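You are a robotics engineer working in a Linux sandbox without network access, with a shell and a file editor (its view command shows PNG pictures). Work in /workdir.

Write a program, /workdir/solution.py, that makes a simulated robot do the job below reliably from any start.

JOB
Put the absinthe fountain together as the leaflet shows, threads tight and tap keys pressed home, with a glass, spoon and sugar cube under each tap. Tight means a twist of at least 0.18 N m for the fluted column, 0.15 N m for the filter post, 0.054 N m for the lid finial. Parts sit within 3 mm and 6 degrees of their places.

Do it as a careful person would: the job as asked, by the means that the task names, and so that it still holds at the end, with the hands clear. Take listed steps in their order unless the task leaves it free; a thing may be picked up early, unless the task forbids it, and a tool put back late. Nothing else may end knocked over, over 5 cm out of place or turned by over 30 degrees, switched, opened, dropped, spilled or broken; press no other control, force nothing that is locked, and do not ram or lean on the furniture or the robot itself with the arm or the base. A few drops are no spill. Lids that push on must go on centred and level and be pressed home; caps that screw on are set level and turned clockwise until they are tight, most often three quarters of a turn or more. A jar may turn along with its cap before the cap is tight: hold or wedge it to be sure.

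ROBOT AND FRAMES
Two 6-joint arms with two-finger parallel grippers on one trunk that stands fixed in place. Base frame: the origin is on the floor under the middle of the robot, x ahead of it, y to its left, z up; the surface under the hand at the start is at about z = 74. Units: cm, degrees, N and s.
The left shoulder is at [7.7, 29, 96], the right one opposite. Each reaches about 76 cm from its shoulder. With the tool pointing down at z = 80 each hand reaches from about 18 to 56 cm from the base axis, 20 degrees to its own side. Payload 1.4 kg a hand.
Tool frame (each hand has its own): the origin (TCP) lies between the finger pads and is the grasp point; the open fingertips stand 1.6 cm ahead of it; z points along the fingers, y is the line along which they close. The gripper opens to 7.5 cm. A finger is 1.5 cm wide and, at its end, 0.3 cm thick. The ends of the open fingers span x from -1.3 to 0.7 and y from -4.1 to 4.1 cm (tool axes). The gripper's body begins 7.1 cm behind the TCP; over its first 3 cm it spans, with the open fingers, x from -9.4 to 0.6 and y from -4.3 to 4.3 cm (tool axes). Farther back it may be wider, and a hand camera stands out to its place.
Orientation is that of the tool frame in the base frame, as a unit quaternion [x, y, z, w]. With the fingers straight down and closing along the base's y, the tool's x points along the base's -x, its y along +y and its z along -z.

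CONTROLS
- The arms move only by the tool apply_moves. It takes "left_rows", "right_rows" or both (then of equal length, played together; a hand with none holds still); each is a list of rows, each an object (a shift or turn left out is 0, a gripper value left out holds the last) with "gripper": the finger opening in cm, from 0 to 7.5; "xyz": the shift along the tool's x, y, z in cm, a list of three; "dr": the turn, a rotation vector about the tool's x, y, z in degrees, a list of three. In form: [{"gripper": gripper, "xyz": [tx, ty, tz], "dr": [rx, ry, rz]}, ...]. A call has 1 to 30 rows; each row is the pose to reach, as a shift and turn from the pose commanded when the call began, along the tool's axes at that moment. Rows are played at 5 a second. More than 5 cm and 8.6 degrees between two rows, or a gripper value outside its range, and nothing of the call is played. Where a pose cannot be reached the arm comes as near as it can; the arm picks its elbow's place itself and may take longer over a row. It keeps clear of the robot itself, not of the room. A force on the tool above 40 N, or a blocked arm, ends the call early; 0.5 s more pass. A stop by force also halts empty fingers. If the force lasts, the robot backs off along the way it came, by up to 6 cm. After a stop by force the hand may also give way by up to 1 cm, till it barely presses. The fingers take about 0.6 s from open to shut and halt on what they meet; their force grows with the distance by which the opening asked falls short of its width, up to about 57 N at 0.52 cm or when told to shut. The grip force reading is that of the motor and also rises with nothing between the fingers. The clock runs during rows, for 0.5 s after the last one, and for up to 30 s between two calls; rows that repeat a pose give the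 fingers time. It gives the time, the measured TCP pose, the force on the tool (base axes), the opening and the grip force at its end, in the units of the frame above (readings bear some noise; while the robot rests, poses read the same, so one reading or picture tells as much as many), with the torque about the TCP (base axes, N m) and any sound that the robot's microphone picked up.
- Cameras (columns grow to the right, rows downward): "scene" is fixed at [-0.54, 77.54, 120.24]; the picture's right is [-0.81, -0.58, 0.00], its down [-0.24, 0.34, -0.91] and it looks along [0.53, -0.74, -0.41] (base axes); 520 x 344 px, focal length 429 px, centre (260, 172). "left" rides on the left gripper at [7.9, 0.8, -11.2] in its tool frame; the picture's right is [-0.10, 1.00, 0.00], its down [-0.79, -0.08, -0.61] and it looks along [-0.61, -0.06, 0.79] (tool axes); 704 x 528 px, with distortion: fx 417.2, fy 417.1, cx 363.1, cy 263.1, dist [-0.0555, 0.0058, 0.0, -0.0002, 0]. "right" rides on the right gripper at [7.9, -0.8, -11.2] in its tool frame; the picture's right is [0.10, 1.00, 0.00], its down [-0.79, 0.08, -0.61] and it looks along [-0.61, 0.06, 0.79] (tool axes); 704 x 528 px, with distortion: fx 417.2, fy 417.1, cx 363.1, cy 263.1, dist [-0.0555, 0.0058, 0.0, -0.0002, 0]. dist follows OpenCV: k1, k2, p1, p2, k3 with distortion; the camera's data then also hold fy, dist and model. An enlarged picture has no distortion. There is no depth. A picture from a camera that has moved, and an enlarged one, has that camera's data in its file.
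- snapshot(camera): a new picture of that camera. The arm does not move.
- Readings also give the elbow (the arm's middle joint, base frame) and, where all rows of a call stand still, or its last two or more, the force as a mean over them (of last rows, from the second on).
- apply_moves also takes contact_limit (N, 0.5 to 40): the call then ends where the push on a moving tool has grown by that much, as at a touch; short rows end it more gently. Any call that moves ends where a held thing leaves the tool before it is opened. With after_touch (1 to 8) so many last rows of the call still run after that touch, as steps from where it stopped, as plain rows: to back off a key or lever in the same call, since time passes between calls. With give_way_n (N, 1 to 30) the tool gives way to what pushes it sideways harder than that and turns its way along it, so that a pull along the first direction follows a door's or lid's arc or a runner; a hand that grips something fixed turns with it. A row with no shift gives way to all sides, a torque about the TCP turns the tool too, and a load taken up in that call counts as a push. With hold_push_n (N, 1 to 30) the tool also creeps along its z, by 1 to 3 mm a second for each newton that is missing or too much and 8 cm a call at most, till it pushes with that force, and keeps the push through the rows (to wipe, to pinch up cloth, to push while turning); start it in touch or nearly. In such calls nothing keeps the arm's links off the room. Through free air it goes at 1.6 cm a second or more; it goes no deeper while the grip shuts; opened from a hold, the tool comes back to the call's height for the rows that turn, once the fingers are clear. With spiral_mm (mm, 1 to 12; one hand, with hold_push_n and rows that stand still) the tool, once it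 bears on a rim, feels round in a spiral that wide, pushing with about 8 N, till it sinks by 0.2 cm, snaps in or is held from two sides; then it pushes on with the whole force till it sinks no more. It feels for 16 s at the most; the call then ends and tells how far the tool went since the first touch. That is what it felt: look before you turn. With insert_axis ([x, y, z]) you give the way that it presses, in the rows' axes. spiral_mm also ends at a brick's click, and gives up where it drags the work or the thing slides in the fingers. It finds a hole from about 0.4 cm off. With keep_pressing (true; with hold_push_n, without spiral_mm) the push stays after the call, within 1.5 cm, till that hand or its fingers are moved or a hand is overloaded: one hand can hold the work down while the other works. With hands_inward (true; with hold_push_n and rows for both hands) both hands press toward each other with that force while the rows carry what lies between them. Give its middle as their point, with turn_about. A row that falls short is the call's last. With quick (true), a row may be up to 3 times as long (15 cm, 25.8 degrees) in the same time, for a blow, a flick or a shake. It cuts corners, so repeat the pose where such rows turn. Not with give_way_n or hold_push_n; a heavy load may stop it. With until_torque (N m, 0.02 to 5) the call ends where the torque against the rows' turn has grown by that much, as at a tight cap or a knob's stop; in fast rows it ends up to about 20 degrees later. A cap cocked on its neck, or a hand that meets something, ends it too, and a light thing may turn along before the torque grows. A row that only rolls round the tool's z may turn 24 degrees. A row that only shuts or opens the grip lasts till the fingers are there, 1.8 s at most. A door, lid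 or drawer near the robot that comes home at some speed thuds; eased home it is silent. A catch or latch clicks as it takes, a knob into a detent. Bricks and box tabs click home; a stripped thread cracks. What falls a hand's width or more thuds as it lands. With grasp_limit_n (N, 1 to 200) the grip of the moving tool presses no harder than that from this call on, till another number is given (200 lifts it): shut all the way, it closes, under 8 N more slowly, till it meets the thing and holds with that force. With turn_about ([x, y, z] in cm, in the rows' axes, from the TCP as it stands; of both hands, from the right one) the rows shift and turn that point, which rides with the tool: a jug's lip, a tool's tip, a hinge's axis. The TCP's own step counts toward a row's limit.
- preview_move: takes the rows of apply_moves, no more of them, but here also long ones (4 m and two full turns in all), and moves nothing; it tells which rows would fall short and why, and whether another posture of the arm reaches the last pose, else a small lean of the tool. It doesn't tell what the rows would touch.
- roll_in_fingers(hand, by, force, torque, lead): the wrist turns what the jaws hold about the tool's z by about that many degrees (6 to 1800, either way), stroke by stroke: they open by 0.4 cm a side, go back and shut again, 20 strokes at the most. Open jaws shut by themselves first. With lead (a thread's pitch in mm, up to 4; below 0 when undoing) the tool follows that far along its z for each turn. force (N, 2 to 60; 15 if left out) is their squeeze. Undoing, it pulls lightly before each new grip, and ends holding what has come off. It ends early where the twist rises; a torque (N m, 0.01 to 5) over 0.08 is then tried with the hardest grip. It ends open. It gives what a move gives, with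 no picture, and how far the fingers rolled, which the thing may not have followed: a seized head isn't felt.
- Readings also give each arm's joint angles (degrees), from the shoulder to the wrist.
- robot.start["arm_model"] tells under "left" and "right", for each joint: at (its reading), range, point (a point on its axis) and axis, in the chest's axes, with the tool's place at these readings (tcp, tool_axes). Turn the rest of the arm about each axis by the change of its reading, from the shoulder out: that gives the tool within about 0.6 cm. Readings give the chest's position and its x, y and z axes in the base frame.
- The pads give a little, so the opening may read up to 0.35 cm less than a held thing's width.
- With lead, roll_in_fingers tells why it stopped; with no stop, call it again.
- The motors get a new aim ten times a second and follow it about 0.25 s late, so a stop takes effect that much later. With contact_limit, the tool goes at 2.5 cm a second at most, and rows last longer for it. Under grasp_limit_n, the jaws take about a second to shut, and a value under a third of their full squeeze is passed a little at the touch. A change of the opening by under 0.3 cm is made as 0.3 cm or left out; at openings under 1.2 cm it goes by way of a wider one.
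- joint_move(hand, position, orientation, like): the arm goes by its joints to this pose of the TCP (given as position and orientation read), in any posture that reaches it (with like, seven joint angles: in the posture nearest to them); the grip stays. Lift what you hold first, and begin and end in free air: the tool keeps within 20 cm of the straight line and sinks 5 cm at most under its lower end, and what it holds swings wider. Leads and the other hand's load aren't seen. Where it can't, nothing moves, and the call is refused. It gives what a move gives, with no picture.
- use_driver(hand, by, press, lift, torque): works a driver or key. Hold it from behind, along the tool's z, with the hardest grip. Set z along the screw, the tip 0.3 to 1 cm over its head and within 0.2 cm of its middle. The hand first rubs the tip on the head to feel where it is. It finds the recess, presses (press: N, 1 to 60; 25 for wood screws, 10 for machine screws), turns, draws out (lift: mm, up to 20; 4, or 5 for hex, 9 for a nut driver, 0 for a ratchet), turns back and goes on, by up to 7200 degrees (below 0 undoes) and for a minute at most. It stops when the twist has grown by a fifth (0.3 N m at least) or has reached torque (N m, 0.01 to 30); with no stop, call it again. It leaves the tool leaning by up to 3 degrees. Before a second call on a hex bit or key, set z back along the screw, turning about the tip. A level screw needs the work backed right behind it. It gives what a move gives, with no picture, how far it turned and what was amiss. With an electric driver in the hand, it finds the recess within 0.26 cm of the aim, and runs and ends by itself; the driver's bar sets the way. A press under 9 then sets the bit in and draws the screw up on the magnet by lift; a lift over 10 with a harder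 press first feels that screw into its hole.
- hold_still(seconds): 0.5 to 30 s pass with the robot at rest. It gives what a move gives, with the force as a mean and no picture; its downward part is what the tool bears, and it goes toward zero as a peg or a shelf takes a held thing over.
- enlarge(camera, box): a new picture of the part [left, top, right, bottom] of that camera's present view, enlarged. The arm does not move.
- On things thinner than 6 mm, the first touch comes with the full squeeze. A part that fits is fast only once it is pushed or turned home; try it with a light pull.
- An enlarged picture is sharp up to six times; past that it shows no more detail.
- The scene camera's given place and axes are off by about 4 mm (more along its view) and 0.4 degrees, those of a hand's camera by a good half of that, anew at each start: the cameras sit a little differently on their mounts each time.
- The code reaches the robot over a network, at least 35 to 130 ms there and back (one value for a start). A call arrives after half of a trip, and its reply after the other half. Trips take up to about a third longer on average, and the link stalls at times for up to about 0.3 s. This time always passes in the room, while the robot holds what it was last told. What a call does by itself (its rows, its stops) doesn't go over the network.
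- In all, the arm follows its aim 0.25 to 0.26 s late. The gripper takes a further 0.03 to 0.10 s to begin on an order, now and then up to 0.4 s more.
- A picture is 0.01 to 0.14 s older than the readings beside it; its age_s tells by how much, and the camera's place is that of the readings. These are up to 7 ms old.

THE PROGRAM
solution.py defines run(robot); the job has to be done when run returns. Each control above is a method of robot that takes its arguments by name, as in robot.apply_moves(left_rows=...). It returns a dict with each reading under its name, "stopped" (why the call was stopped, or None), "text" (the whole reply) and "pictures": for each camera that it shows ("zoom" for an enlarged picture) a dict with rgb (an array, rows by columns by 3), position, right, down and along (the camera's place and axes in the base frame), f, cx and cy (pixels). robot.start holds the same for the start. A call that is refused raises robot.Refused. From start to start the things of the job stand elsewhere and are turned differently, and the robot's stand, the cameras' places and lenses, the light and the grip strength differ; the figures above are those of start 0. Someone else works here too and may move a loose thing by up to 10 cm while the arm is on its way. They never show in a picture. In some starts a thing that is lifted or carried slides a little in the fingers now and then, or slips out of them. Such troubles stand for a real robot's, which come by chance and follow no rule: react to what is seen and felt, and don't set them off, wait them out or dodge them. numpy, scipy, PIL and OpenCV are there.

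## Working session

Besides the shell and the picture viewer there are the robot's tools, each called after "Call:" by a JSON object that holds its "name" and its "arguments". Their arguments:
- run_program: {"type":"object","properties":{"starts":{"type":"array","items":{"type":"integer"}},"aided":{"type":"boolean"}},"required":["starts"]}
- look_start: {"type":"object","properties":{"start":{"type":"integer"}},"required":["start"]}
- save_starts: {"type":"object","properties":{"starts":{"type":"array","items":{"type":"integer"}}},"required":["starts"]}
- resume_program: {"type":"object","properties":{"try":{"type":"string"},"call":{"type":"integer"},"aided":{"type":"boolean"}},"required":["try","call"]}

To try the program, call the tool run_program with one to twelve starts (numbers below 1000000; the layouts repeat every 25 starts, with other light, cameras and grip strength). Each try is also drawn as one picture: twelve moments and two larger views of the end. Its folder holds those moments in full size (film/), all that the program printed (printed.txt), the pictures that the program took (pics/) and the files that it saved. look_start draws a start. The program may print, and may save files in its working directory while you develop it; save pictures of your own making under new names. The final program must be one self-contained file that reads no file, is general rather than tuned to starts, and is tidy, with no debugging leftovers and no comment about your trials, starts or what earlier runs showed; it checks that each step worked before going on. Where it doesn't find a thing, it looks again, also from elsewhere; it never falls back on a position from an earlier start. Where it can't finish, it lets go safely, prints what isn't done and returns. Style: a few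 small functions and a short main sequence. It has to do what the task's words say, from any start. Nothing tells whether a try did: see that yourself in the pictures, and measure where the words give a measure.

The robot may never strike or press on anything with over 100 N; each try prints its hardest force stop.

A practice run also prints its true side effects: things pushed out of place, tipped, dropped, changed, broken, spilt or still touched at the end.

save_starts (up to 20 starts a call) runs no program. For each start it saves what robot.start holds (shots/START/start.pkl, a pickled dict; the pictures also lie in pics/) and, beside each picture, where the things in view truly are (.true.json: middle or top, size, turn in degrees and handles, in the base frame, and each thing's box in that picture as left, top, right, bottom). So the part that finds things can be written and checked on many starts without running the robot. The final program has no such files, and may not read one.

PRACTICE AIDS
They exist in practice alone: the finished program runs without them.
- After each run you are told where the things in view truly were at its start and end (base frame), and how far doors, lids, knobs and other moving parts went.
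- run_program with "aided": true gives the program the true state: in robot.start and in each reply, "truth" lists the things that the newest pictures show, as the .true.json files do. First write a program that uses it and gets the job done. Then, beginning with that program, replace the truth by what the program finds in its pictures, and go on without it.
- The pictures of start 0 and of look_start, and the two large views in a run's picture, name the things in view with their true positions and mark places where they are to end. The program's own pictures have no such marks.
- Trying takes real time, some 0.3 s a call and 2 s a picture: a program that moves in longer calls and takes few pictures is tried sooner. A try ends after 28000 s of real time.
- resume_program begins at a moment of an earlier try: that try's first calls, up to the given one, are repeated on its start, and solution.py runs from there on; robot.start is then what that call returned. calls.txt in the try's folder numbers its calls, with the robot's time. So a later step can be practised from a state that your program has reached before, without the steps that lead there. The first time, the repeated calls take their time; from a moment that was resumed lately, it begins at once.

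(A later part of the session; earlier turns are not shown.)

```bash
cd /workdir; cat src/k_plan.py; ps aux | grep python | head
```

```text
# ---------------------------------------------------------------- choosing grips

class Hold:
    """One way to hold a part: a tool pose in its axes, with the fingertips `depth` beyond that pose's origin.

    It serves for `use`: "fit" (up to the part's place), "move" (about the table) or "grab" (the same, but it
    may shift the part). The tool leaves it backward or `upward`. It may set the part down leaning by up to `tip`.
    A `short` grip can't keep a long part level.
    """

    def __init__(self, T, cost, depth, width, squeeze, spare=2.0, upward=False, tip=0, use="fit", short=False):
        self.pose = T @ pose((0.45 * depth - 0.22, 0, depth - 1.6))
        self.cost, self.width, self.squeeze, self.opening = cost, width, squeeze, min(WIDE, width + spare)
        self.upward, self.tip, self.use, self.short = upward, tip, use, short

    def fits(self, opening):
        """Whether fingers that have shut to that opening hold the part."""
        return abs(opening - self.width) < (1.9 if self.use == "grab" else 0.45) and opening > 0.2

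    def away(self, T, distance=3.5):
        """The tool's pose T, drawn back from the part."""
        return rise(distance) @ T if self.upward else rise(0.15 * distance) @ T @ rise(-distance)


PITCHES = (-60, -52, -44, -35, -25, -18, -10, 0, 8, 14, 18, 22, 26, 30, 33, 36, 38, 40, 42, 44, 46, 48, 51, 55, 60, 66, 74, 84,
           96, 108, 118)


def holds(point, pitches, *details, yaws=(0,), leans=(0,), roll=0, cost=0, **more):
    """Holds of a part at one point; pitches gives the least, the best and the greatest, leans turn round its x."""
    low, best, high = pitches
    return [Hold(pose(point, (aside, 0, 0)) @ aimed((0, 0, 0), yaw, pitch, roll),
                 cost + abs(pitch - best) / 50 + abs(wrap(yaw, 90)) / 80 + abs(aside) / 15, *details, **more)
            for pitch in PITCHES if low <= pitch <= high for yaw in yaws for aside in leans]


def grabs(height):
    """Holds of any small part from any side, in the axes of the table under it."""
    return [Hold(aimed(height * UP, yaw, pitch), 3 - pitch / 50, 0.5, 2.4, 8, use="grab")
            for pitch in PITCHES[15:25] for yaw in range(0, 360, 15)]


HOLDS = {
    "foot": holds((0, 0, 2.05), (33, 55, 84), 0.6, 2.6, 25),
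    "column": holds((0, 0, 10.5), (0, 44, 60), 0.9, 2.8, 30, short=True)
    + holds((0, 0, 13.5), (14, 44, 66), 0.8, 0.76, 40, cost=4, short=True)
    + holds((0, 0, 8.2), (0, 22, 36), 0.9, 2.3, 45, 1.6, cost=1.5),
    "knop": holds((0, 0, 1.15), (36, 55, 84), 0.6, 3.2, 15) + holds((0, 0, 0.8), (0, 18, 26), 0.6, 3.2, 15, cost=1),
    "crosspiece": holds((0, 0, 2.4), (33, 55, 84), 0.7, 3.4, 40, 1.6, yaws=(0, 18, -18, 33, -33))
    + holds((3.4, 0, 2.05), (60, 74, 96), 0.7, 0.76, 50, 1.3, yaws=[180], leans=(20, -20, 38, -38, 52, -52), use="move")
    + holds((3.4, 0, 2.05), (74, 84, 84), 0.7, 0.76, 50, 1.3, yaws=[180], leans=(135, -135), cost=-5, use="move"),
    "gasket": holds((0, 0, 0.5), (36, 51, 84), 0.3, 3.6, 6),
    "bowl": holds((0, 4.3, 8.4), (14, 36, 51), 1.0, 0.5, 25, 1.8, True, yaws=(0, 180)),
    "post": holds((0, 0, 7.2), (44, 51, 66), 0.5, 2.6, 30, 1.2, True, short=True)
    + holds((0, 0, 7.7), (36, 46, 46), 0.35, 2.6, 30, 1.0, True, cost=1, short=True)
    + holds((0, 0, 6.9), (-60, 22, 26), 0.6, 2.6, 30, 1.3, use="move")
    + holds((0, 0, 6.9), (0, 0, 51), 0.6, 2.6, 30, 1.3, roll=180, use="move"),
    "lid": holds((0, 0, 3.1), (30, 42, 74), 0.6, 1.8, 35, tip=6),
    "finial": holds((0, 0, 0.7), (-25, 14, 40), 0.6, 2.2, 20, 1.6) + grabs(1.2),
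    "key": holds((0, 0, 2.25), (-25, 0, 18), 0.35, 2.3, 30, 1.6, yaws=[90]) + grabs(1.05),
    "saucer": holds((0, 0, 1.6), (33, 40, 74), 0.6, 5.8, 15, 1.4, tip=4),
    "glass": holds((0, 0, 7.5), (14, 22, 40), 1.2, 5.9, 18),
    "spoon": holds((8.2, 0, 0.1), (36, 51, 66), 0.7, 1.2, 20, yaws=[180])
    + holds((9, 0, 0.1), (60, 60, 84), 0.7, 1.3, 20, upward=True, yaws=[180], leans=(0, 12, -12), cost=0.4)
    + holds((8.2, 0, 0.1), (74, 96, 118), 0.7, 1.2, 20, 1.3, leans=(0, 12, -12), use="move")
    + holds((5.7, 0, 0.1), (66, 96, 118), 0.7, 1.0, 20, 1.2, leans=(0, 12, -12, 20, -20), cost=1, use="move")
    + holds((0, 0, 0.1), (55, 84, 108), 0.7, 3.3, 20, 1.2, yaws=(0, 180), leans=(0, 10, -10), cost=2, use="move")
    + holds((8.2, 0, 0.1), (74, 96, 118), 0.7, 1.2, 20, 1.3, leans=(34, -34), cost=9, use="move")
    + holds((6.5, 0, 0.1), (55, 84, 96), 0.15, 1.1, 20, 1.3, yaws=(0, 180), cost=4, use="move"),
    "sugar": holds((-0.2, 0, 1.3), (14, 38, 74), 0.35, 1.6, 6, 1.6, tip=18) + grabs(1.2),
}
# The turns about their axes that leave things the same; the others are round.
PERIODS = {"crosspiece": 180, "key": 180, "sugar": 90, "spoon": 360}
# The tilts at which parts may be put down on the table, if not just upright.
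RESTS = {"post": (0, 91), "column": (0, 90), "crosspiece": (0, 90), "finial": (103,), "key": (104,)}
Move = collections.namedtuple("Move", "merit thing arm hold grip place pose")


class Place:
    """A pose for a part in the axes of a base (None: the table); entry is the height at which the two first meet."""

    def __init__(self, base, seat, entry=0.0):
        self.base, self.seat, self.entry = base, seat, entry

    @property
    def pose(self):
        return self.seat if self.base is None else self.base.pose @ self.seat


def over_table(T, opening):
    """Tool poses, raised a little where the fingertips would meet the table."""
    tips = np.array([(x, y * opening / 2, 1.6, 1) for x in (0.75, -0.3) for y in (1, -1)])
    out = T.copy()
    out[..., 2, 3] += np.clip(TABLE + 0.1 - (T[..., 2, :] @ tips.T).min(-1), 0, 0.3)
    return out


def best_pose(space, hold, poses, costs, opening, lift):
    """At which of some tool poses it is best to be, to draw back and to lift, as (merit, index); None if at none."""
    poses = over_table(poses, opening)
    q = space.arm.postures(np.array([poses, hold.away(poses), rise(lift) @ poses]))
    slack, best = space.arm.slack(q).min(0), None
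    bounds = 0.7 * np.log((2 + np.clip(slack, 0, 23)) / 25) - 0.004 * abs(q[0, :, 4] - 90) - costs
    for i in sorted(np.flatnonzero(slack > 1), key=lambda i: -bounds[i]):
        room = 1.2
        for posture, width in zip(q[:, i], (opening, opening, hold.width)):
            if room > 0.2 and (best is None or bounds[i] + np.log(room / 1.2) > best[0]):
                room = min(room, space.room(posture, [width]))
        if room > 0.2 and (best is None or bounds[i] + np.log(room / 1.2) > best[0]):
            best = bounds[i] + np.log(room / 1.2), i
    return best


def leaning(shape, hold, angle):
    """A held part, leaning by that angle with the tool and with its lowest point as low as before."""
    T = pose(turn=hold.pose[:3, 1] * angle)
    return rise(-apply(T, shape.cloud)[:, 2].min()) @ T if angle else T


def ground(shape, T):
    """The table under the middle of a thing at T, turned as the thing is."""
    return pose((*apply(T, shape.middle)[:2], TABLE), (0, 0, heading(T[:3, 2 if lean(T) > 30 else 0])))


def whim(thing):
    """Some chance in the choices for a thing, so that what went wrong isn't tried the same way again."""
    return RNG.normal(0, 0.2 * min(thing.mishaps, 3))


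def ways(spaces, thing, T, choices, lift=2.0, putting=False):
    """For each (arm, hold) that can take or put a thing at about T: the merit, and the thing's pose in T's axes."""
    out, spins = {}, np.array([spin(turn) for turn in range(0, 360, PERIODS.get(thing.kind, 8))])
    for arm, hold in choices:
        if hold.short and lean(T) > 30:
            continue
        turns = (inv(T) @ ground(thing.shape, T))[None] if hold.use == "grab" else spins
        tips = [0, -0.5, -1, 0.5, 1] if putting and hold.tip else [0]
        poses = np.concatenate([turns @ leaning(thing.shape, hold, tip * hold.tip) for tip in tips])
        best = best_pose(spaces[arm], hold, T @ poses @ hold.pose, (hold.cost + np.repeat(np.abs(tips), len(turns))) / 2,
                         hold.width + 0.9 if putting else hold.opening, lift)
        if best:
            out[arm, hold] = best[0] + whim(thing), poses[best[1]]
    return out


def free_places(world, thing):
    """Places where a thing can be put down for a while: on the table, not behind the plinth; a spoon on a glass or its rest."""
    others = np.concatenate([apply(t.pose, t.shape.cloud) for t in world.things if t is not thing])
    tree, spots, places = cKDTree(others[:, :2]), table_grid(AREA, 2, 0).reshape(-1, 3), []
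    if thing.kind == "spoon":
        glasses = [t for t in world.things if t.kind == "glass" and t not in [u.parent for u in world.things if u is not thing]]
        places = [Place(glass, thing.place.seat @ spin(turn)) for glass in glasses for turn in range(0, 360, 15)]
        places += [Place(None, t.home) for t in world.things if t.kind == "spoon"]
        taken = np.r_[others, apply(thing.pose, [(9, 0, 0)])]
        return [p for p in places if np.linalg.norm(taken - apply(p.pose, (9, 0, 0)), axis=1).min() > 3]
    beside, before, _ = apply(inv(world.plinth.pose), spots).T
    spots = spots[(world.top.gap(spots) < 0) & (spots[:, 0] > world.edge + 5) & (before > 4 - abs(beside))
                  & (np.linalg.norm(spots - thing.position, axis=1) > 5)]
    reach = np.min([abs(np.linalg.norm((spots - arm.origin[:3, 3])[:, :2], axis=1) - 42) for arm in world.arms], 0)
    worth = np.minimum(tree.query(spots[:, :2])[0], 6) - 0.15 * reach - 0.05 * abs(spots[:, 1])
    for _ in range(14 if thing.kind in RESTS else 24):
        spot = spots[np.argmax(worth)]
        worth[np.linalg.norm(spots - spot, axis=1) < 6] = -99
        places += [Place(None, pose(spot, (0, 0, yaw)) @ rest_pose(thing.kind, tilt)) for tilt in RESTS.get(thing.kind, [0])
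                   for yaw in range(0, 360 if tilt else PERIODS.get(thing.kind, 1), 30)]
    clouds = [apply(p.seat, thing.shape.cloud[::5])[:, :2] for p in places]
    return [p for p, cloud in zip(places, clouds)
            if tree.query(cloud)[0].min() > 2 and cloud[:, 0].min() > world.edge + (4 if thing.kind in RESTS else 1)]


def lift_of(thing):
    """How far a thing has to be lifted to be free."""
    return thing.place.entry + 0.6 if thing.parent is thing.place.base else 2.2 if thing.kind in ("column", "gasket") else 1.3


def spaces_for(world, touching, ignoring=()):
    return {arm: Space(arm, touching=touching, postures=(), ignoring=ignoring) for arm in world.arms}


def parts_before(world, thing):
    """The loose parts that are to be mounted before a thing."""
    return [t for t in world.parts[:world.parts.index(thing)] if t in world.loose]


@contextlib.contextmanager
def as_if_mounted(parts):
    was = [(t.parent, t.local) for t in parts]
    for t in parts:
        t.parent, t.local = t.place.base, t.place.seat
    try:
        yield
    finally:
        for t, (parent, local) in zip(parts, was):
            t.parent, t.local = parent, local


def plan_move(world, thing, direct=True, ignoring=()):
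    """The first move on a thing's best way to its place, with up to two stops (or at least one) for a new grip."""
    goal, spaces = thing.place, spaces_for(world, [thing], ignoring)
    choices = list(itertools.product(world.arms, HOLDS[thing.kind]))
    start = ways(spaces_for(world, [thing, thing.parent], ignoring), thing, thing.pose, choices, lift_of(thing))
    with as_if_mounted([] if direct else parts_before(world, thing)):
        spaces_then = spaces_for(world, [thing], ignoring)
        end = ways(spaces_for(world, [thing, goal.base], ignoring), thing, goal.pose,
                   [key for key in choices if key[1].use == "fit"], goal.entry + 0.5, True)
    onward, moves = {key: (value, goal, X) for key, (value, X) in end.items()}, []
    for count in range(3):
        moves += [Move(start[key][0] + value, thing, *key, start[key][1] @ key[1].pose, place, X @ inv(start[key][1]))
                  for key, (value, place, X) in onward.items() if key in start and (direct or count)]
        if count == 2 or not start or any(move.merit > (-3, -8)[count] for move in moves):
            return max(moves, key=lambda move: move.merit, default=None)
        later = dict(sorted(onward.items(), key=lambda x: -x[1][0])[:24])
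        worth = {stop: max((value + later[key][0] - 1.5 for key, (value, _) in ways(spaces_then, thing, stop.pose, later).items()),
                           default=-99) for stop in free_places(world, thing)}
        wanted, onward = sorted(start, key=lambda key: -start[key][0])[:24], {}
        wanted += [key for key in choices if key[1].use != "grab" and key not in wanted and count == 0]
        for stop in [stop for stop in sorted(worth, key=worth.get, reverse=True)[:24] if worth[stop] > -99]:
            for key, (value, X) in ways(spaces, thing, stop.pose, wanted, putting=True).items():
                if key not in onward or value + worth[stop] > onward[key][0]:
                    onward[key] = value + worth[stop], stop, X


def topmost(world, thing):
    """A thing or, if there is one, the last of those that are stacked on it."""
    return max(riders(world, thing), key=lambda t: len(lineage(t)))


def in_the_way(move, things):
    """Which of some things comes nearest to the arm at the two ends of a move."""
    gaps = []
    for T, base in ((move.thing.pose @ move.grip, None), (move.place.pose @ move.pose @ move.grip, move.place.base)):
        tree = cKDTree(np.concatenate([apply(X, shape.cloud) for near in (T, move.hold.away(T))
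                                       for shape, X in move.arm.bodywork(move.arm.solve(near))]))
        gaps += [(tree.query(points_of(t))[0].min() + 99 * (t in lineage(base)), t) for t in things]
    return min(gaps, key=lambda gap: gap[0])[1]


def next_move(world, thing, direct=True):
    """The next move of a thing toward its place or, if another part is on it or in the way, of that part."""
    if topmost(world, thing) is not thing:
        return next_move(world, topmost(world, thing), False)
    move = plan_move(world, thing, direct)
    others = [t for t in world.parts if t not in lineage(thing) and (t in world.loose or t.kind in PERCHED)]
    if others and (move is None or move.merit < -7):
        free = plan_move(world, thing, direct, others)
        if free and (move is None or free.merit > move.merit + 2):
            move = plan_move(world, topmost(world, in_the_way(free, others)), False) or move
    if move is None:
        raise Blocked(f"found no way to move the {thing.kind}")
    return move


def ease(world, thing, mounted):
    """How easily a thing can be taken where it lies, once some loose parts are at their places and the others out of the way."""
    with as_if_mounted(mounted):
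        spaces = spaces_for(world, [thing], [t for t in world.loose if t not in mounted + [thing]])
        found = ways(spaces, thing, thing.pose, itertools.product(world.arms, HOLDS[thing.kind]))
    return max((value + hold.cost / 2 for (_, hold), (value, _) in found.items()), default=-9)


def shut_off(world, thing):
    """Whether the parts that come before a thing will make it hard to reach."""
    earlier = parts_before(world, thing)
    return bool(earlier) and ease(world, thing, earlier) < np.clip(ease(world, thing, []) - 0.5, -1.2, -0.5)


def watch(world, worker, subjects, point, tools):
    """Takes the other arm out of the way of some tool poses, to where it sees a point on the subjects from aside of the first."""
    arm, postures = worker.other, [q for q in map(worker.solve, tools) if q is not None]
    space, ahead = Space(arm, postures=postures), unit(point - (tools[0] @ worker.camera.local)[:3, 3])
    solids = [(t.shape, t.pose) for t in world.things if t not in subjects] + worker.bodywork(postures[0])

    def worth(T):
        q = arm.solve(T)
        if q is None or space.room(q) < 4:
            return 0
        seen, ray = sight(arm.camera, T @ arm.camera.local, point + 0.3 * UP, solids)
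        return seen * (0.1 + norm(np.cross(ray, ahead))) * (0.6 + 0.4 * norm(ray[:2]))

    rated = sorted(((worth(T), T) for T in lookouts(arm, point, (12, 25, 40), (26, 34, 42))), key=lambda x: -x[0])
    if rated and worth(arm.tool.pose) > 0.85 * rated[0][0]:
        return
    for tried, T in enumerate([T for value, T in rated[:1] + rated[:40:5] if value > 0.3]):
        with contextlib.suppress(Failed):
            if tried or Space(arm).room(arm.solve(T)) < 3.5:
                world.park(arm if tried > 1 else worker)
            return arm.travel(T, 0)
    world.park(arm)
agent    24277 98.7  0.0      0     0 ?        Z    03:29   3:10 [python3.13] <defunct>
agent    24496  0.0  0.0   4320  2648 ?        S    03:32   0:00 grep python
```

```bash
cd /workdir; cat src/f_motion.py; cat src/a_head.py
```

```text
# ---------------------------------------------------------------- moving the arms

STIFFNESS = np.radians([80, 78, 80, 11, 10, 10])  # N m per degree
DEAD_BAND = np.array([0.12, 0.4, 0.22, 0.17, 0.18, 0.19])
SLAB, TRUNK = box((-20, 16), (-45, 45), (78.5, 85.6), 50), box((-20, 5), (-14, 14), (70, 104), 50)
UNSEEN = thinned(box((17, 90), (-60, 60), (TABLE, TABLE + 20), 50).surface(2.5), 2)
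MOUNT = Shape(bulk=[rod((0, 0, -10), (0, 0, 4), 4.6)], step=1.5)
WIDE = 7.5


def camera_pose(data):
    T = pose(data["position"])
    T[:3, :3] = Rotation.from_matrix(np.c_[data["right"], data["down"], data["along"]]).as_matrix()
    return T


class Arm:
    """One arm. Its methods take true poses and joint angles, and make up for the arm's errors."""

    def __init__(self, world, name, side):
        self.world, self.name, self.side = world, name, side
        start, belief = world.robot.start, world.belief
        self.origin = pose((6, 30 * side, 96))
        self.shoulder = Body(belief, "shoulder", self.origin, [0.5, 0.8, 0.5, 1.2, 0.8, 0.6])
        self.tool = Joints(belief, side, self.shoulder)
        self.held, self.hold, self.bias, self.squeeze = None, None, np.zeros(6), 200
        self.sense(start)
        self.command = self.trimmed = self.tool.read
        mount = inv(self.origin @ forward(side, self.command)) @ camera_pose(start["pictures"][name])
        self.camera = Body(belief, name, mount, [0.25, 0.25, 0.25, 0.12, 0.12, 0.12], self.tool)

    @property
    def other(self):
        return next(arm for arm in self.world.arms if arm is not self)

    def sense(self, reply):
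        q = np.delete(reply[self.name + "_joint angles"], 2)
        miss = reply[self.name + "_position"] - (self.origin @ forward(self.side, q))[:3, 3]
        q = q + np.degrees(np.linalg.pinv(levers(self.side, q).T) @ miss)
        self.opening = reply[self.name + "_grip_width"]
        self.tool.sense(q, -self.torques(q, 0))
        self.state = q, self.opening

    def torques(self, q, push):
        """The joint torques that bear the held thing and push down with that force."""
        if self.held is None:
            return levers(self.side, q) @ UP * -push / 100
        return levers(self.side, q, self.load_at(np.eye(4))) @ UP * (WEIGHTS.get(self.held.kind, 0) - push) / 100

    def load_at(self, T):
        """The middle of the held thing, for a pose of the tool."""
        return apply(T @ self.held.local, self.held.shape.middle)

    def postures(self, poses):
        return inverse(self.side, inv(self.shoulder.pose) @ poses)

    def solve(self, T):
        """The joint angles for a tool pose, or None if it is out of reach."""
        q = self.postures(T)
        return q if self.slack(q) > 0 else None

    def slack(self, q):
        """How many degrees are left to the nearest joint limit or singular posture."""
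        q = q - self.tool.offsets
        return np.nan_to_num(np.minimum(q - LIMITS[:, 0], LIMITS[:, 1] - q).min(-1), nan=-99)

    def pose_at(self, q):
        return self.shoulder.pose @ forward(self.side, q)

    def bodywork(self, q=None):
        """The arm's shapes, and where they are now or in another posture."""
        frames = self.shoulder.pose @ (self.tool.frames if q is None else links(self.side, q))
        T = frames[-1] @ HOME_TOOL
        return ([(FINGERS[s], T @ pose((0, s * self.opening / 2, 0))) for s in (1, -1)] + [(PALM, T), (STALK, T)]
                + [(shape, frames[k]) for k, shape in LINKS.items()])

    def play(self, commands, opening=None, **options):
        """Sends joint commands as rows, with more rows between those that lie far apart."""
        rows, last = [], self.command
        for q in commands:
            step = untwist(inv(forward(self.side, last)) @ forward(self.side, q))
            rows += list(np.linspace(last, q, int(max(norm(step[:3]) / 7.5, norm(step[3:]) / 4.4)) + 2)[1:])
            last = q
        grip = {} if opening is None else {"gripper": float(np.clip(opening, 0, WIDE))}
        for chunk in np.array_split(rows, (len(rows) + 29) // 30):
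            steps = [untwist(inv(forward(self.side, self.command)) @ forward(self.side, q)) for q in chunk]
            reply = self.world.robot.apply_moves(
                **{self.name + "_rows": [{"xyz": list(s[3:]), "dr": list(s[:3]), **grip} for s in steps]}, **options)
            for arm in self.world.arms:
                arm.sense(reply)
            why, short = reply["stopped"], "out of reach" in reply["text"]
            self.command = chunk[-1]
            if why or short:
                self.relax()
            if short and abs(self.command - chunk[-1]).max() > 8:
                why = "the arm fell short"
            if why and "left the tool" in why:
                raise Lost(self.held, "a thing slipped from the fingers")
            if why:
                raise (Resisted if "torque grew" in why else Failed)(why)
        return reply

    def relax(self):
        """Commands the pose that the arm has got to; after a stop, the robot's own aim lies a little off it."""
        self.command, robot = self.tool.read, self.world.robot
        T = self.origin @ forward(self.side, self.command)
        with contextlib.suppress(robot.Refused):
            self.sense(robot.joint_move(hand=self.name, position=list(T[:3, 3]), like=list(np.insert(self.command, 2, 0)),
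                                        orientation=list(Rotation.from_matrix(T[:3, :3]).as_quat())))

    def bias_at(self, q):
        """What has been learnt of the command's error holds only near the posture where it was learnt."""
        return self.bias * np.exp(-(norm(q - self.trimmed) / 50) ** 2)

    def follow(self, path, push=0, opening=None, grip_first=False, **options):
        """Goes through true joint angles. The commands lead by the joints' friction and by the load."""
        commands, last, lead = [self.command] * grip_first, self.tool.angles, np.zeros(6)
        for q, force in zip(path, np.broadcast_to(push, len(path))):
            lead, last = np.clip(lead + (q - last) * 2.5, -DEAD_BAND, DEAD_BAND), q
            commands.append(self.tool.reading_for(q) + lead + self.bias_at(q) + self.torques(q, force) / STIFFNESS)
        return self.play(commands, opening, **options)

    def line(self, start, goal, step=1.0):
        """Joint angles along the straight way between two poses, or None."""
        turn, shift = turn_of(inv(start) @ goal), goal[:3, 3] - start[:3, 3]
        n = int(max(norm(shift), norm(turn) / 4) / step) + 1
        path = [self.solve(moved(start @ pose(turn=turn * t), start[:3, 3] + shift * t)) for t in np.arange(1, n + 1) / n]
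        return None if any(q is None for q in path) else path

    def slide(self, goal, step=1.0, push=0, **options):
        """Goes straight to a pose nearby."""
        path = self.line(self.tool.pose, goal, step)
        if path is None:
            raise Failed("a place is out of reach")
        return self.follow(path + path[-1:], push, **options)

    def glide(self, goal, step=1.0):
        """Goes straight to a pose in free air."""
        self.slide(goal, step)
        self.trim(self.solve(goal))

    def trim(self, wanted):
        """Learns from what a move in free air has left over."""
        if norm((self.pose_at(wanted) - self.tool.pose)[:3, 3]) > 2.5:
            self.relax()
            raise Failed("something holds the hand back")
        error = wanted - self.tool.angles
        self.bias, self.trimmed = np.clip(self.bias_at(wanted) + error - 0.7 * np.clip(error, -0.3, 0.3), -4, 4), wanted

    def settle(self, goal, point=(0, 0, 0), near=0.07, tries=5):
        """Corrects the pose in free air till a point of the tool is where it should be."""
        for _ in range(tries):
            miss = apply(goal, point) - apply(self.tool.pose, point)
            if norm(miss * (1, 1, 0.5)) < near and norm(turn_of(inv(goal) @ self.tool.pose)) < 0.7:
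                return
            self.glide(goal)

    def grip(self, opening, squeeze=None, rows=2):
        self.squeeze = squeeze or self.squeeze
        return self.play([self.command] * rows, opening, grasp_limit_n=self.squeeze)

    def soar(self):
        """Takes the hand as high as it gets on a straight way."""
        ways = [path for _, path, _ in Space(self).exits(self.tool.pose, self.tool.angles, 4, self.opening)]
        self.follow(max(ways, key=lambda path: self.pose_at(path[-1])[2, 3]))

    def travel(self, goal, opening=None, whole=True):
        """Goes to a pose by a way that keeps clear of everything; if not the whole way, then up to its narrow end."""
        space = Space(self, opening)
        out, rest, home = space.route(goal, 4.0)
        if out and len(space.openings) > 1:
            self.follow(out)
            out = []
        rest += home * whole
        self.follow(out + rest + rest[-1:], opening=opening)
        self.trim(rest[-1])

    def approach(self, *way):
        """Travels to a pose. If need be, the other arm makes way for a while."""
        try:
            self.travel(*way)
        except Blocked:
            post = self.other.tool.pose
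            self.world.park(self.other)
            self.travel(*way)
            with contextlib.suppress(Blocked):
                self.other.travel(post)


class Space:
    """What one arm has to keep clear of: the things, and the other arm in some postures (None: as it stands)."""

    def __init__(self, arm, opening=None, touching=(), postures=(None,), ignoring=()):
        self.arm, self.brink = arm, 0
        things = [t for t in arm.world.things if t is not arm.held and t not in ignoring]
        other = [apply(T, shape.cloud) for q in postures for shape, T in arm.other.bodywork(q)]
        other += [apply(a.shoulder.pose, MOUNT.cloud) for a in arm.world.arms] + [UNSEEN] * arm.world.wary
        self.trees = [cKDTree(np.concatenate([apply(t.pose, t.shape.cloud) for t in things if t not in spared] + other),
                              balanced_tree=False, compact_nodes=False) for spared in (touching, ())]
        self.openings = [arm.opening] + ([] if opening is None or abs(opening - arm.opening) < 0.3 else [opening])
        self.load = np.zeros((0, 4))
        if arm.held:
            self.load = np.pad(apply(arm.held.local, thinned(arm.held.shape.cloud, 0.6)), ((0, 0), (0, 1)))

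    def room(self, q, openings=None):
        """The least distance to anything, up to 5 cm. The fingers and their load may meet what they are to touch."""
        arm = self.arm
        frames = arm.shoulder.pose @ links(arm.side, q)
        T, widths = frames[-1] @ HOME_TOOL, openings or self.openings
        if arm.held and (arm.held.kind == "glass" and lean(T @ arm.held.local) > 25 or arm.load_at(T)[0] < self.brink):
            return -1
        fingers = np.concatenate([(FINGER_BALLS + (0, w / 2, 0, 0)) * (1, s, 1, 1) for w in widths for s in (1, -1)])
        room = min(5.0, 0.3 + 5 * (apply(T, fingers[:, :3])[:, 2].min() - TABLE))
        if T[0, 3] < 38 and T[2, 3] < 100:  # the robot guards its own stand by the readings
            hand, read = np.r_[fingers, PALM_BALLS], arm.origin @ forward(arm.side, q - arm.tool.offsets)
            room = min(room, SLAB.gap(apply(read, hand[:, :3])).min() - 0.7)
        groups = [(T, fingers), (T, self.load)], [(T, PALM_BALLS)] + [(frames[k], b) for k, b in LINK_BALLS.items()]
        for tree, group, table in zip(self.trees, groups, (TABLE - 1.2, TABLE)):
            points = np.concatenate([apply(T, b[:, :3]) for T, b in group])
            gaps = np.min([tree.query(points, eps=0.15, distance_upper_bound=max(room, 0) + 1)[0], SLAB.gap(points) + 0.5,
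                           TRUNK.gap(points), points[:, 2] - table], 0)
            room = min(room, (gaps - np.concatenate([b[:, 3] for _, b in group])).min())
        return room

    def walk(self, way, length, need, speed, openings=None):
        """Steps along a way (a function from 0..1 to joint angles), slowly where it is narrow; None if blocked."""
        path, t, step = [], 0.0, 0.5
        while t < 1:
            t = min(1.0, t + step / max(length, 0.01))
            q = way(t)
            room = -1 if q is None else self.room(q, openings)
            if room < need:
                return None
            path.append(q)
            step = np.clip(0.8 * room, 0.6, min(speed, step + 0.25 * speed, 0.7 + 0.5 * length * (1 - t)))
        return path

    def exits(self, T, q, speed, opening):
        """Straight ways out from a pose, each as (cost, path, room at its end)."""
        room = self.room(q, [opening])
        out = [(0, [q], self.room(q))]
        back, level = -T[:3, 2], unit(-T[:3, 2] * (1, 1, 0) + 0.2 * T[:3, 0] * (1, 1, 0))
        shifts = [(UP * h, 0) for h in (3, 7, 12, 19)] + [(d * v, 0) for d in (5, 10) for v in (back, level)]
        for shift, tilt in shifts + [(UP * 10, 14), (UP * 10, 26), (UP * 7 + level * 7, 0)] if out[0][2] < 5 else []:
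            turn = np.cross(UP, level) * tilt
            path = self.walk(lambda t: self.arm.solve(moved(pose(turn=t * turn) @ T, T[:3, 3] + t * shift)), norm(shift),
                             min(room - 0.25, 1) if room > 0.55 else room - 0.15, speed, [opening])
            if path:
                out.append((norm(shift) + tilt / 4, [q] + path, self.room(path[-1])))
        if max(end for _, _, end in out) < 0.7:
            ways = [lambda t, v=v: self.arm.solve(moved(T, T[:3, 3] + t * v)) for v in circle(6, 2, n=8)[:-1]]
            for way in ways + [lambda t: q + 0.3 * t * (HOME_ANGLES - q)]:
                path = self.walk(way, 12, room - 0.15, speed, [opening])
                out += [(12, [q] + path, self.room(path[-1]))] if path else []
        return out

    def sweep(self, stops, need, speed):
        """The way through some postures with all joints turning evenly, or None."""
        path = []
        for a, b in zip(stops, stops[1:]):
            if min(self.room(a + (b - a) * t) for t in (0.5, 0.25, 0.75)) < need:
                return None
        for a, b in zip(stops, stops[1:]):
            poses = [forward(self.arm.side, q) for q in np.linspace(a, b, 5)]
            steps = [untwist(inv(x) @ y) for x, y in zip(poses, poses[1:])]
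            length = 4 * max(max(norm(s[3:]), norm(s[:3]) / 1.9) for s in steps)
            part = self.walk(lambda t: a + (b - a) * t, length, need, speed)
            if part is None:
                return None
            path += part
        return path

    def detour(self, starts, ends, need, speed):
        """Lets ways branch out from two sets of postures till they meet. Gives the stops from a start to an end."""
        trees = [[q] for q in starts], [[q] for q in ends]
        for n in range(500):
            mine, theirs = trees[n % 2], trees[1 - n % 2]
            way, size = mine[int(len(mine) * RNG.random() ** 0.6)], RNG.choice((0.35, 1))
            T, swing = self.arm.pose_at(way[-1]), pose(turn=size * RNG.normal(0, (7, 7, 18)))
            q = self.arm.solve(moved(swing @ T, T[:3, 3] + size * RNG.normal((-3, 0, 2), 6)) if n % 4 < 2 else
                               self.arm.pose_at(way[-1] + size * RNG.normal(0.15 * (HOME_ANGLES - way[-1]), 10)))
            if q is not None and self.room(q) > need and self.sweep([way[-1], q], need, speed):
                mine.append(way + [q])
                for other in sorted(theirs, key=lambda other: norm(other[-1] - q))[:2]:
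                    if self.sweep([q, other[-1]], need, speed):
                        stops = (way + [q] + other[::-1])[::-1 if n % 2 else 1]
                        for k in range(len(stops) - 2, 0, -1):
                            if self.sweep([stops[k - 1], stops[k + 1]], need, speed):
                                del stops[k]
                        return stops

    def route(self, goal, speed):
        """The way to a pose in three parts: out from where the arm is, through the open, and in to the pose.

        If it can, it carries nothing out beyond the table's edge.
        """
        arm, end, demands = self.arm, self.arm.solve(goal), [(2.0, 0), (1.2, 0), (0.7, 0)]
        if end is None or self.room(end, self.openings[-1:]) < 0.1:
            raise Blocked("a place is out of reach")
        exits = (self.exits(arm.tool.pose, arm.tool.angles, speed, self.openings[0]),
                 self.exits(goal, end, speed, self.openings[-1]))
        if arm.held:
            brink = min(arm.world.edge + 5, arm.load_at(arm.tool.pose)[0], arm.load_at(goal)[0]) - 0.7
            demands = [(2.0, brink), (1.2, brink)] + demands
        for need, self.brink in demands:
            outs, homes = ({tuple(path[-1]): (cost, path) for cost, path, _ in side if self.room(path[-1]) >= need}
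                           for side in exits)
            pairs = sorted(itertools.product(outs, homes), key=lambda pair: outs[pair[0]][0] + homes[pair[1]][0])
            stops = next((pair for pair in np.array(pairs) if self.sweep(pair, need, speed)), None)
            if pairs and stops is None:
                stops = self.detour(np.array(list(outs)), np.array(list(homes)), need, speed)
            between = stops is not None and self.sweep(stops, need - 0.3, speed)
            if between:
                return outs[tuple(stops[0])][1][1:], between, homes[tuple(stops[-1])][1][-2::-1]
        raise Blocked("found no free way")
"""Puts the absinthe fountain together.

Every part has a small solid model. The models' edges are fitted to the camera pictures, and one
Kalman filter holds the places of the parts together with the errors of the arms and cameras.
Lengths are in cm, angles in degrees, forces in N; poses are 4 x 4 matrices.
"""
import collections
import contextlib
import itertools

import cv2
import numpy as np
from scipy.spatial import ConvexHull, cKDTree
from scipy.spatial.transform import Rotation

cv2.setNumThreads(1)
RNG = np.random.default_rng(0)
TABLE = 74.0
UP = np.array([0.0, 0.0, 1.0])


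class Failed(Exception):
    """A step did not work out."""


class Lost(Failed):
    """A thing is not where it was believed to be."""

    def __init__(self, thing, message):
        super().__init__(message)
        self.thing = thing


class Blocked(Failed):
    """There is no way to do a step; nothing has moved."""


class Resisted(Failed):
    """A turn met the twist that it was to stop at."""


# ---------------------------------------------------------------- poses

def norm(v):
    return float(np.linalg.norm(v))


def unit(v):
    return v / np.maximum(np.linalg.norm(v, axis=-1, keepdims=True), 1e-9)


def pose(p=(0, 0, 0), turn=(0, 0, 0)):
    """The pose at p, turned by a rotation vector."""
    T = np.eye(4)
    T[:3, :3] = cv2.Rodrigues(np.radians(np.asarray(turn, float)))[0]
    T[:3, 3] = p
    return T


def spin(angle):
    return pose(turn=(0, 0, angle))


def rise(height):
    return pose((0, 0, height))


def inv(T):
    out = np.eye(4)
    out[:3, :3] = T[:3, :3].T
    out[:3, 3] = -T[:3, :3].T @ T[:3, 3]
    return out


def apply(T, points):
    return np.asarray(points, float) @ T[:3, :3].T + T[:3, 3]


def moved(T, p):
    """T with its origin at p."""
    out = T.copy()
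    out[:3, 3] = p
    return out


def turn_of(T):
    return Rotation.from_matrix(T[:3, :3]).as_rotvec(degrees=True)


def twist(x):
    """The pose for a small turn x[:3] and shift x[3:]."""
    return pose(x[3:], x[:3])


def untwist(T):
    return np.r_[turn_of(T), T[:3, 3]]


def adjoint(T):
    """Carries a twist from T's own axes to its parent's."""
    R, (x, y, z) = T[:3, :3], T[:3, 3]
    A = np.zeros((6, 6))
    A[:3, :3] = A[3:, 3:] = R
    A[3:, :3] = np.radians([[0, -z, y], [z, 0, -x], [-y, x, 0]]) @ R
    return A


def heading(v):
    return np.degrees(np.arctan2(v[1], v[0]))


def wrap(angle, period=360):
    return (angle + period / 2) % period - period / 2


def lean(T):
    """How far T's z is from upright."""
    return np.degrees(np.arccos(np.clip(T[2, 2], -1, 1)))


def aimed(p, yaw, pitch, roll=0):
    """The tool at p, heading along yaw and pointing pitch below the horizon."""
    return pose(p, (0, 0, yaw)) @ pose(turn=(0, 90 + pitch, 0)) @ spin(roll)
```

```bash
cd /workdir; cat src/e_vision.py; cat tools/dev.py; for d in runs/048_*; do echo $d; cat $d/printed.txt | cut -c1-150; done
```

```text
# ---------------------------------------------------------------- fitting models to pictures

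class Picture:
    """A picture with its lens; camera is the body that took it."""

    def __init__(self, data, camera):
        self.rgb, self.camera, self.f = data["rgb"], camera, data["f"]
        self.centre, self.warp = np.array([data["cx"], data["cy"]]) - 0.5, data.get("dist", (0, 0))[:2]
        self.size, self.slopes = np.array(self.rgb.shape[1::-1]), None

    def project(self, points):
        """Pixels of points given in the camera's axes."""
        xy = points[..., :2] / np.maximum(points[..., 2:], 0.01)
        r2 = np.minimum((xy * xy).sum(-1, keepdims=True), 2)
        return xy * (1 + self.warp[0] * r2 + self.warp[1] * r2 * r2) * self.f + self.centre

    def rays(self, pixels):
        seen = xy = (np.asarray(pixels, float) - self.centre) / self.f
        for _ in range(5):
            r2 = (xy * xy).sum(-1, keepdims=True)
            xy = seen / (1 + self.warp[0] * r2 + self.warp[1] * r2 * r2)
        return np.concatenate([xy, np.ones_like(xy[..., :1])], -1)

    def inside(self, pixels, margin=3):
        return ((pixels > margin) & (pixels < self.size - 1 - margin)).all(-1)

    def find_slopes(self, image=None, blur=0.9):
        image = np.log(self.rgb + np.float32(25)) if image is None else image
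        image = cv2.GaussianBlur(image, (0, 0), blur)
        self.slopes = [np.int16(cv2.Sobel(image, cv2.CV_32F, *d, scale=2000)) for d in ((1, 0), (0, 1))]
        self.grain = 40 + 2 * np.median(np.hypot(*[s[::4, ::4] for s in self.slopes]))

    def edge_strength(self, pixels, normals, offsets):
        """For each pixel and offset along its normal: how clear an edge runs across, from 0 to 1."""
        if self.slopes is None:
            self.find_slopes()
        across, lengthwise = 0, 0
        nx, ny = normals.astype(np.float32).T[:, :, None, None]
        for shift in (-1.5, 0, 1.5):
            at = ((pixels + shift * normals[:, ::-1] * (1, -1))[:, None] + normals[:, None] * offsets[:, None])
            gx, gy = (np.atleast_3d(cv2.remap(s, at.astype(np.float32), None, cv2.INTER_LINEAR)) for s in self.slopes)
            across, lengthwise = across + gx * nx + gy * ny, lengthwise + gy * nx - gx * ny
        across, lengthwise = (np.sqrt((x * x).mean(-1)) / 3 for x in (across, lengthwise))
        return np.maximum(across - lengthwise, 0) / (across + self.grain), across


def visible_edges(picture, shape, T, blockers):
    """The shape's edges at T (camera axes): pixels, normals, and how a twist moves them across."""
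    points, runs = shape.edges(inv(T)[:3, 3])
    seen = apply(T, points)
    keep = picture.inside(picture.project(seen)) & (seen[:, 2] > 3)
    for other, there in blockers:
        back = inv(there)
        keep[keep] = ~other.hides(apply(back, seen[keep]), back[:3, 3])
    points, runs, seen = points[keep], runs[keep], seen[keep]
    pixels = picture.project(seen)
    slopes = np.stack([picture.project(seen + 0.01 * axis) - pixels for axis in T[:3, :3].T], -1) / 0.01
    normals = unit(np.einsum("nij,nj->ni", slopes, runs))[:, ::-1] * (1, -1)
    shifts = np.einsum("ni,nij->nj", normals, slopes)
    return pixels, normals, np.c_[np.radians(np.cross(points, shifts)), shifts]


def best_twist(table, offsets, J, start, cov):
    """Searches the likely twists for the one that lays most model edges on picture edges."""
    values, vectors = np.linalg.eigh(cov)
    root = vectors * np.sqrt(np.maximum(values, 1e-12))
    rows, pitch = np.arange(len(J)), offsets[1] - offsets[0]
    best = np.linalg.solve(root, start)[None]
    reach = np.sqrt(((J @ root) ** 2).sum(1).mean())
    for width, count in ((1.2, 700), (0.45, 300), (0.2, 200), (0.08, 150)):
        soft = cv2.GaussianBlur(table, (0, 1), max(0.6, 0.15 * width * reach / pitch))
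        tries = np.r_[best, best[RNG.integers(len(best), size=count)] + width * RNG.normal(size=(count, 6))]
        columns = np.clip(((tries @ root.T - start) @ J.T - offsets[0]) / pitch + 0.5, 0, len(offsets) - 1)
        gain = (soft[rows, columns.astype(int)].mean(1) - soft.mean()) * np.exp(-0.02 * (tries ** 2).sum(1))
        best = tries[np.argsort(-gain)[:4]]
    return root @ best[0]


class Fit:
    """Fits a shape that is expected at T (camera axes), with covariance cov of its twist.

    Of its edge points, count are in view; score is the share of them that the picture bears out, and least is that
    share in the worst level direction.
    """

    def __init__(self, picture, shape, T, cov, blockers=(), rounds=3):
        self.pose, self.twist, self.count, self.score, self.least = T, np.zeros(6), 0, 0.0, 0.0
        depth = max(apply(T, shape.middle)[2], 5)
        tight = max(0.6, 0.018 * picture.f / depth)
        prior = np.linalg.inv(cov + 1e-8 * np.eye(6))
        for step in range(rounds):
            pixels, normals, J = visible_edges(picture, shape, self.pose, blockers)
            if len(J) < 12:
                self.count, self.score = 0, 0.0
                return
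            doubt = np.sqrt(((J @ cov) * J).sum(1).mean())
            reach = 5 * tight + min(110, 3.5 * doubt * (1, 0.15, 0)[min(step, 2)])
            offsets = np.linspace(-reach, reach, 2 * int(min(reach / 0.7, 45)) + 1)
            table, raw = picture.edge_strength(pixels, normals, offsets)
            start = self.twist
            if step < 2 and doubt > tight * (1, 6)[step]:
                self.twist = best_twist(table, offsets, J, start, cov if step == 0 else cov * 0.03 + np.outer(start, start))
            self.settle(table, raw, offsets, J, start, prior, tight)
            self.pose = T @ twist(self.twist)
        floor = np.diag(np.square([0.25, 0.25, 0.25, 0, 0, 0]))
        sight = unit(inv(self.pose)[:3, 3] - shape.middle)
        floor[3:, 3:] = (0.012 + 0.15 * depth / picture.f) ** 2 * np.eye(3) + (0.008 * depth) ** 2 * np.outer(sight, sight)
        floor = adjoint(pose(shape.middle)) @ floor @ adjoint(pose(shape.middle)).T
        damping = np.linalg.inv(np.eye(6) + self.weight @ floor)
        self.weight, self.pull = damping @ self.weight, damping @ self.pull

    def settle(self, table, raw, offsets, J, start, prior, tight):
        """Draws the model's edges to the nearest clear ridges of the table."""
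        left, mid, right = raw[:, :-2], raw[:, 1:-1], raw[:, 2:]
        pitch = offsets[1] - offsets[0]
        ridges = offsets[1:-1] + pitch * np.clip((left - right) / (2 * (left + right - 2 * mid) - 1e-9), -0.5, 0.5)
        clear = table[:, 1:-1] ** 2 * ((mid > left) & (mid >= right))
        for width in max(tight, pitch * 0.6) * np.array([2.5, 1.8, 1.3, 1, 1, 1]):
            share = clear * np.exp(-0.5 * ((ridges - (J @ (self.twist - start))[:, None]) / width) ** 2)
            total = share.sum(1)
            goal = (share * ridges).sum(1) / (total + 1e-9) + J @ start
            trust = total / (total + 0.12)
            weighted = J.T * trust * min(1, 40 / len(J)) / tight ** 2
            self.weight, self.pull = weighted @ J, weighted @ goal
            self.twist = np.linalg.solve(self.weight + prior, self.pull)
        level = J[:, 3:5]
        self.count, self.score = len(J), trust.mean()
        self.least = np.linalg.eigvals(np.linalg.solve(level.T @ level + np.eye(2), level.T * trust @ level)).real.min()
exec(open('/workdir/tools/lib.py').read())
import traceback, io
DEV=dict(calls=0,pics=0,log=None,t0=time.time(),rt=0,truth=None,save=True,last=None,names=[],yaws={})
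def log(*a):
    if DEV['log'] is None: DEV['log']=open('log.txt','w')
    print('[%d]'%DEV['calls'],*a,file=DEV['log'],flush=True)
class Rec:
    def __init__(s,robot): s.r=robot; s.start=robot.start; s.Refused=robot.Refused
    def __getattr__(s,n):
        def f(**k):
            t=time.time()
            try: r=getattr(s.r,n)(**k)
            finally: DEV['calls']+=1; DEV['rt']+=time.time()-t
            if 'truth' in r: DEV['truth']=r['truth']['things'] if isinstance(r['truth'],dict) else r['truth']
            if 'truth' in r:
                y={t['name'].split()[-1]:t['yaw'] for t in DEV['truth'] if t['centre'][2]>86.3 and t['name'].split()[-1] in('column','crosspiece','lid','post','finial') or 'plinth' in t['name']}
                ch={k:v for k,v in y.items() if DEV.setdefault('yaws',{}).get(k)!=v}; DEV['yaws'].update(y)
                if ch: log('YAW',ch)
            if 'until_torque' in k: log('TORQUE',[(a,r[a+'_torque'][2]) for a in('left','right') if a+'_rows' in k],r['stopped'])
            if n in('snapshot','enlarge'):
                DEV['pics']+=1
            else:
                DEV['last']=r
                for line in r['text'].splitlines():
                    if any(w in line.lower() for w in('sound','heard','click','thud','crack','stopp','out of reach','leant')): log('TEXT',line)
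            return r
        return f
class Pick(pickle.Pickler):
    def persistent_id(s,o):
        if isinstance(o,Shape): return ([k for k,v in SHAPES.items() if v is o]+['none'])[0]
        if isinstance(o,Rec): return 'robot'
class Unp(pickle.Unpickler):
    def persistent_load(s,k): return s.robot if k=='robot' else SHAPES.get(k)
    def find_class(s,m,n): return globals()[n] if n in ('World','Arm','Body','Joints','Filter','Picture','Place','Hold','Hull','Move') else super().find_class(m,n)
def checkpoint(w,name):
    import types
    m=sys.modules.setdefault(World.__module__,types.ModuleType(World.__module__))
    for c in(World,Arm,Body,Joints,Filter,Picture,Place,Hold,Hull,Move): setattr(m,c.__name__,c)
    key=tuple(round(float(v),2) for a in('left','right') for v in DEV['last'][a+'_position'])
    with open('ck_%s_%d.pkl'%(name,DEV['calls']),'wb') as f: pickle.dump((key,DEV['calls'],DEV['last']['time_s']),f); Pick(f).dump(w)
    log('CHECKPOINT',name)
def patch(w):
    w.edge=getattr(w,'edge',27); w.wary=False; w.cameras=[w.scene]+[a.camera for a in w.arms]
    for a in w.arms: a.state=(a.tool.read,a.opening); a.trimmed=getattr(a,'trimmed',a.tool.angles)
    for a in w.arms:
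        if hasattr(a.camera,'grey') and a.camera.grey.max()<10: a.camera.grey=np.exp(a.camera.grey)-25
    for t in w.things: t.home=getattr(t,'home',t.pose)
    for t in w.things: t.steps=getattr(t,'steps',0)
    if not hasattr(w,'parts'):
        for t in w.things: t.mishaps=0
        for a in w.arms: a.hold=None
        w.parts=[t for k,*_ in LEAFLET for t in sorted(w.things,key=lambda t:(t in w.loose,w.loose.index(t) if t in w.loose else 0)) if t.kind==k]
    return w
def resume(robot):
    key=np.array([v for a in('left','right') for v in robot.start.get(a+'_position',[0]*3)])
    for p in sorted(glob.glob('/workdir/runs/*/ck_*.pkl'),reverse=True):
        with open(p,'rb') as f:
            k,n,t=pickle.load(f)
            if abs(key-k).max()<.05:
                u=Unp(f); u.robot=robot; w=patch(u.load()); DEV['calls']=n; DEV['last']=robot.start; print('resumed',p[14:]); return w
    raise SystemExit('no checkpoint')
def mark(w,name):
    r=w.robot.hold_still(seconds=.5)
    for a in w.arms: a.sense(r)
    checkpoint(w,name)
_measure=World.measure
def measure(w,picture,thing,*a,**k):
    before=inv(picture.camera.pose)@thing.pose
    fit=_measure(w,picture,thing,*a,**k); fit.used=fit.score>SEEN
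    if not hasattr(picture,'free') and DEV['save']:
        if not hasattr(picture,'im'): picture.im=bgr(picture); picture.n=DEV['calls']; picture.fits=[]
        bl=w.blockers(picture.camera,thing)
        px=visible_edges(picture,thing.shape,fit.pose,bl)[0]
        for u in px: cv2.circle(picture.im,tuple((u*16).astype(int)),22,(0,255,0) if fit.used else (0,0,255),-1,cv2.LINE_AA,4)
        os.makedirs('ov',exist_ok=True); cv2.imwrite('ov/%04d.jpg'%picture.n,picture.im)
        d=apply(fit.pose,thing.shape.middle)-apply(before,thing.shape.middle)
        log('  see',picture.camera.kind,thing.kind,'%.2f/%.2f n=%d'%(fit.score,fit.least,len(px)),'shift',d,'turn %.1f'%norm(fit.twist[:3]))
        picture.fits.append((thing.kind,fit.pose,fit.score,[(t.kind,inv(picture.camera.pose)@t.pose) for t in w.things if t is not thing],[T for s,T in bl[-11:]]))
        with open('ov/%04d.pkl'%picture.n,'wb') as f: pickle.dump(dict(f=picture.f,centre=picture.centre,warp=picture.warp,cam=picture.camera.kind,pose=picture.camera.pose,fits=picture.fits,jpg=cv2.imencode('.jpg',picture.rgb,[1,95])[1]),f)
    return fit
World.measure=measure
def traced(name,show=lambda *a,**k:''):
    owner,attr=(globals()[name.split('.')[0]],name.split('.')[1]) if '.' in name else (None,name)
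    f=getattr(owner,attr) if owner else globals()[attr]
    def g(*a,**k):
        try: r=f(*a,**k)
        except Failed as e: log(attr,'FAILED',e); raise
        log(attr,show(r,*a,**k)); return r
    setattr(owner,attr,g) if owner else globals().__setitem__(attr,g)
def miss(arm,goal): return 'miss %s %.1fdeg'%(arm.tool.pose[:3,3]-goal[:3,3],norm(turn_of(inv(goal)@arm.tool.pose)))
traced('Arm.slide',lambda r,arm,goal,*a,**k:'%s %s %s F%s'%(arm.name,miss(arm,goal),a,np.array(r[arm.name+'_ft_force'])))
traced('Arm.travel',lambda r,arm,goal,*a,**k:'%s to %s %s'%(arm.name,goal[:3,3],miss(arm,goal)))
traced('Arm.grip',lambda r,arm,*a,**k:'%s %s -> %.2f %.1fN'%(arm.name,a,arm.opening,DEV['last'][arm.name+'_grasp_force']))
for _f in sorted(glob.glob('/workdir/tools/trace*.py')): exec(open(_f).read())
def begin(robot):
    robot=Rec(robot)
    if robot.start.get('time_s',1)>0: return resume(robot)
    w=World(robot); find_things(w)
    r=robot.hold_still(seconds=.5)
    for a in w.arms: a.sense(r)
    assign_places(w); log('stock',[(t.kind,np.round(t.position,1).tolist(),round(lean(t.pose))) for t in w.things])
    checkpoint(w,'stock'); return w
_print=print
def print(*a,**k):
    if a and str(a[0])=='Trouble:': DEV.setdefault('troubles',[]).append(str(a[1]))
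    else: _print(*a,**k)
def guard(f):
    def run(robot):
        try: f(begin(robot))
        except Failed as e: print('FAILED',e); log(traceback.format_exc())
        import resource
        print(dict(collections.Counter(t for t in DEV.get('troubles',[]) if 'rolled' not in t)))
        print('calls',DEV['calls'],'pics',DEV['pics'],'real %.0f robot %.0f cpu %.0f mem %.0f'%(time.time()-DEV['t0'],DEV['rt'],time.process_time(),resource.getrusage(0).ru_maxrss/1e3))
    return run
def whole(w):
    assemble(w)
    w.stand_back()
    print('END',[t.kind for t in w.loose]); mark(w,'end')
def get(w,kind): return [t for t in w.things if t.kind==kind][0]
runs/048_start101
Trouble: the arm fell short
Trouble: the arm fell short
Trouble: the arm fell short
Trouble: the fountain has been moved
Trouble: the key may have rolled
The fountain is ready.
runs/048_start102
Trouble: the fountain has been moved
The fountain is ready.
runs/048_start105
Trouble: the crosspiece is not where it should be
The fountain is ready.
runs/048_start106
Trouble: the finial may have rolled
Trouble: the key may have rolled
Trouble: the saucer is not where it should be
The fountain is ready.
runs/048_start107
Trouble: the finial may have rolled
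The fountain is ready.
runs/048_start20
Trouble: found no way to move the finial
Trouble: found no way to move the finial
Trouble: found no way to move the finial
Trouble: found no way to move the finial
Trouble: found no way to move the finial
Trouble: found no way to move the finial
Trouble: found no way to move the finial
Trouble: found no way to move the finial
Trouble: found no way to move the finial
Trouble: found no way to move the finial
Trouble: found no way to move the finial
Trouble: found no way to move the finial
Trouble: found no way to move the finial
Trouble: found no way to move the finial
Trouble: found no way to move the finial
Trouble: found no way to move the finial
Stopped: gave up on the finial. Not done: finial, key, key, saucer, saucer, glass, glass, spoon, spoon, sugar, sugar
runs/048_start21
Trouble: a thing slipped from the fingers
Trouble: the key may have rolled
Trouble: the key may have rolled
The fountain is ready.
runs/048_start22
Trouble: the finial may have rolled
Trouble: the key may have rolled
Trouble: the key does not go in
Trouble: the saucer is not where it should be
The fountain is ready.
runs/048_start23
Trouble: a thing slipped from the fingers
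Trouble: the post is not where it should be
Trouble: the post is not where it should be
Trouble: the post is not where it should be
Trouble: a thing slipped from the fingers
Trouble: the key may have rolled
Trouble: the arm fell short
Trouble: something holds the hand back
Trouble: the saucer is not where it should be
Trouble: missed the saucer
Trouble: the glass is not where it should be
Trouble: can't find the glass
Trouble: can't find the glass
Trouble: can't find the glass
Stopped: can't find the glass. Not done: glass, glass, spoon, spoon, sugar, sugar
runs/048_start24
Trouble: the key may have rolled
Trouble: the key may have rolled
The fountain is ready.
```

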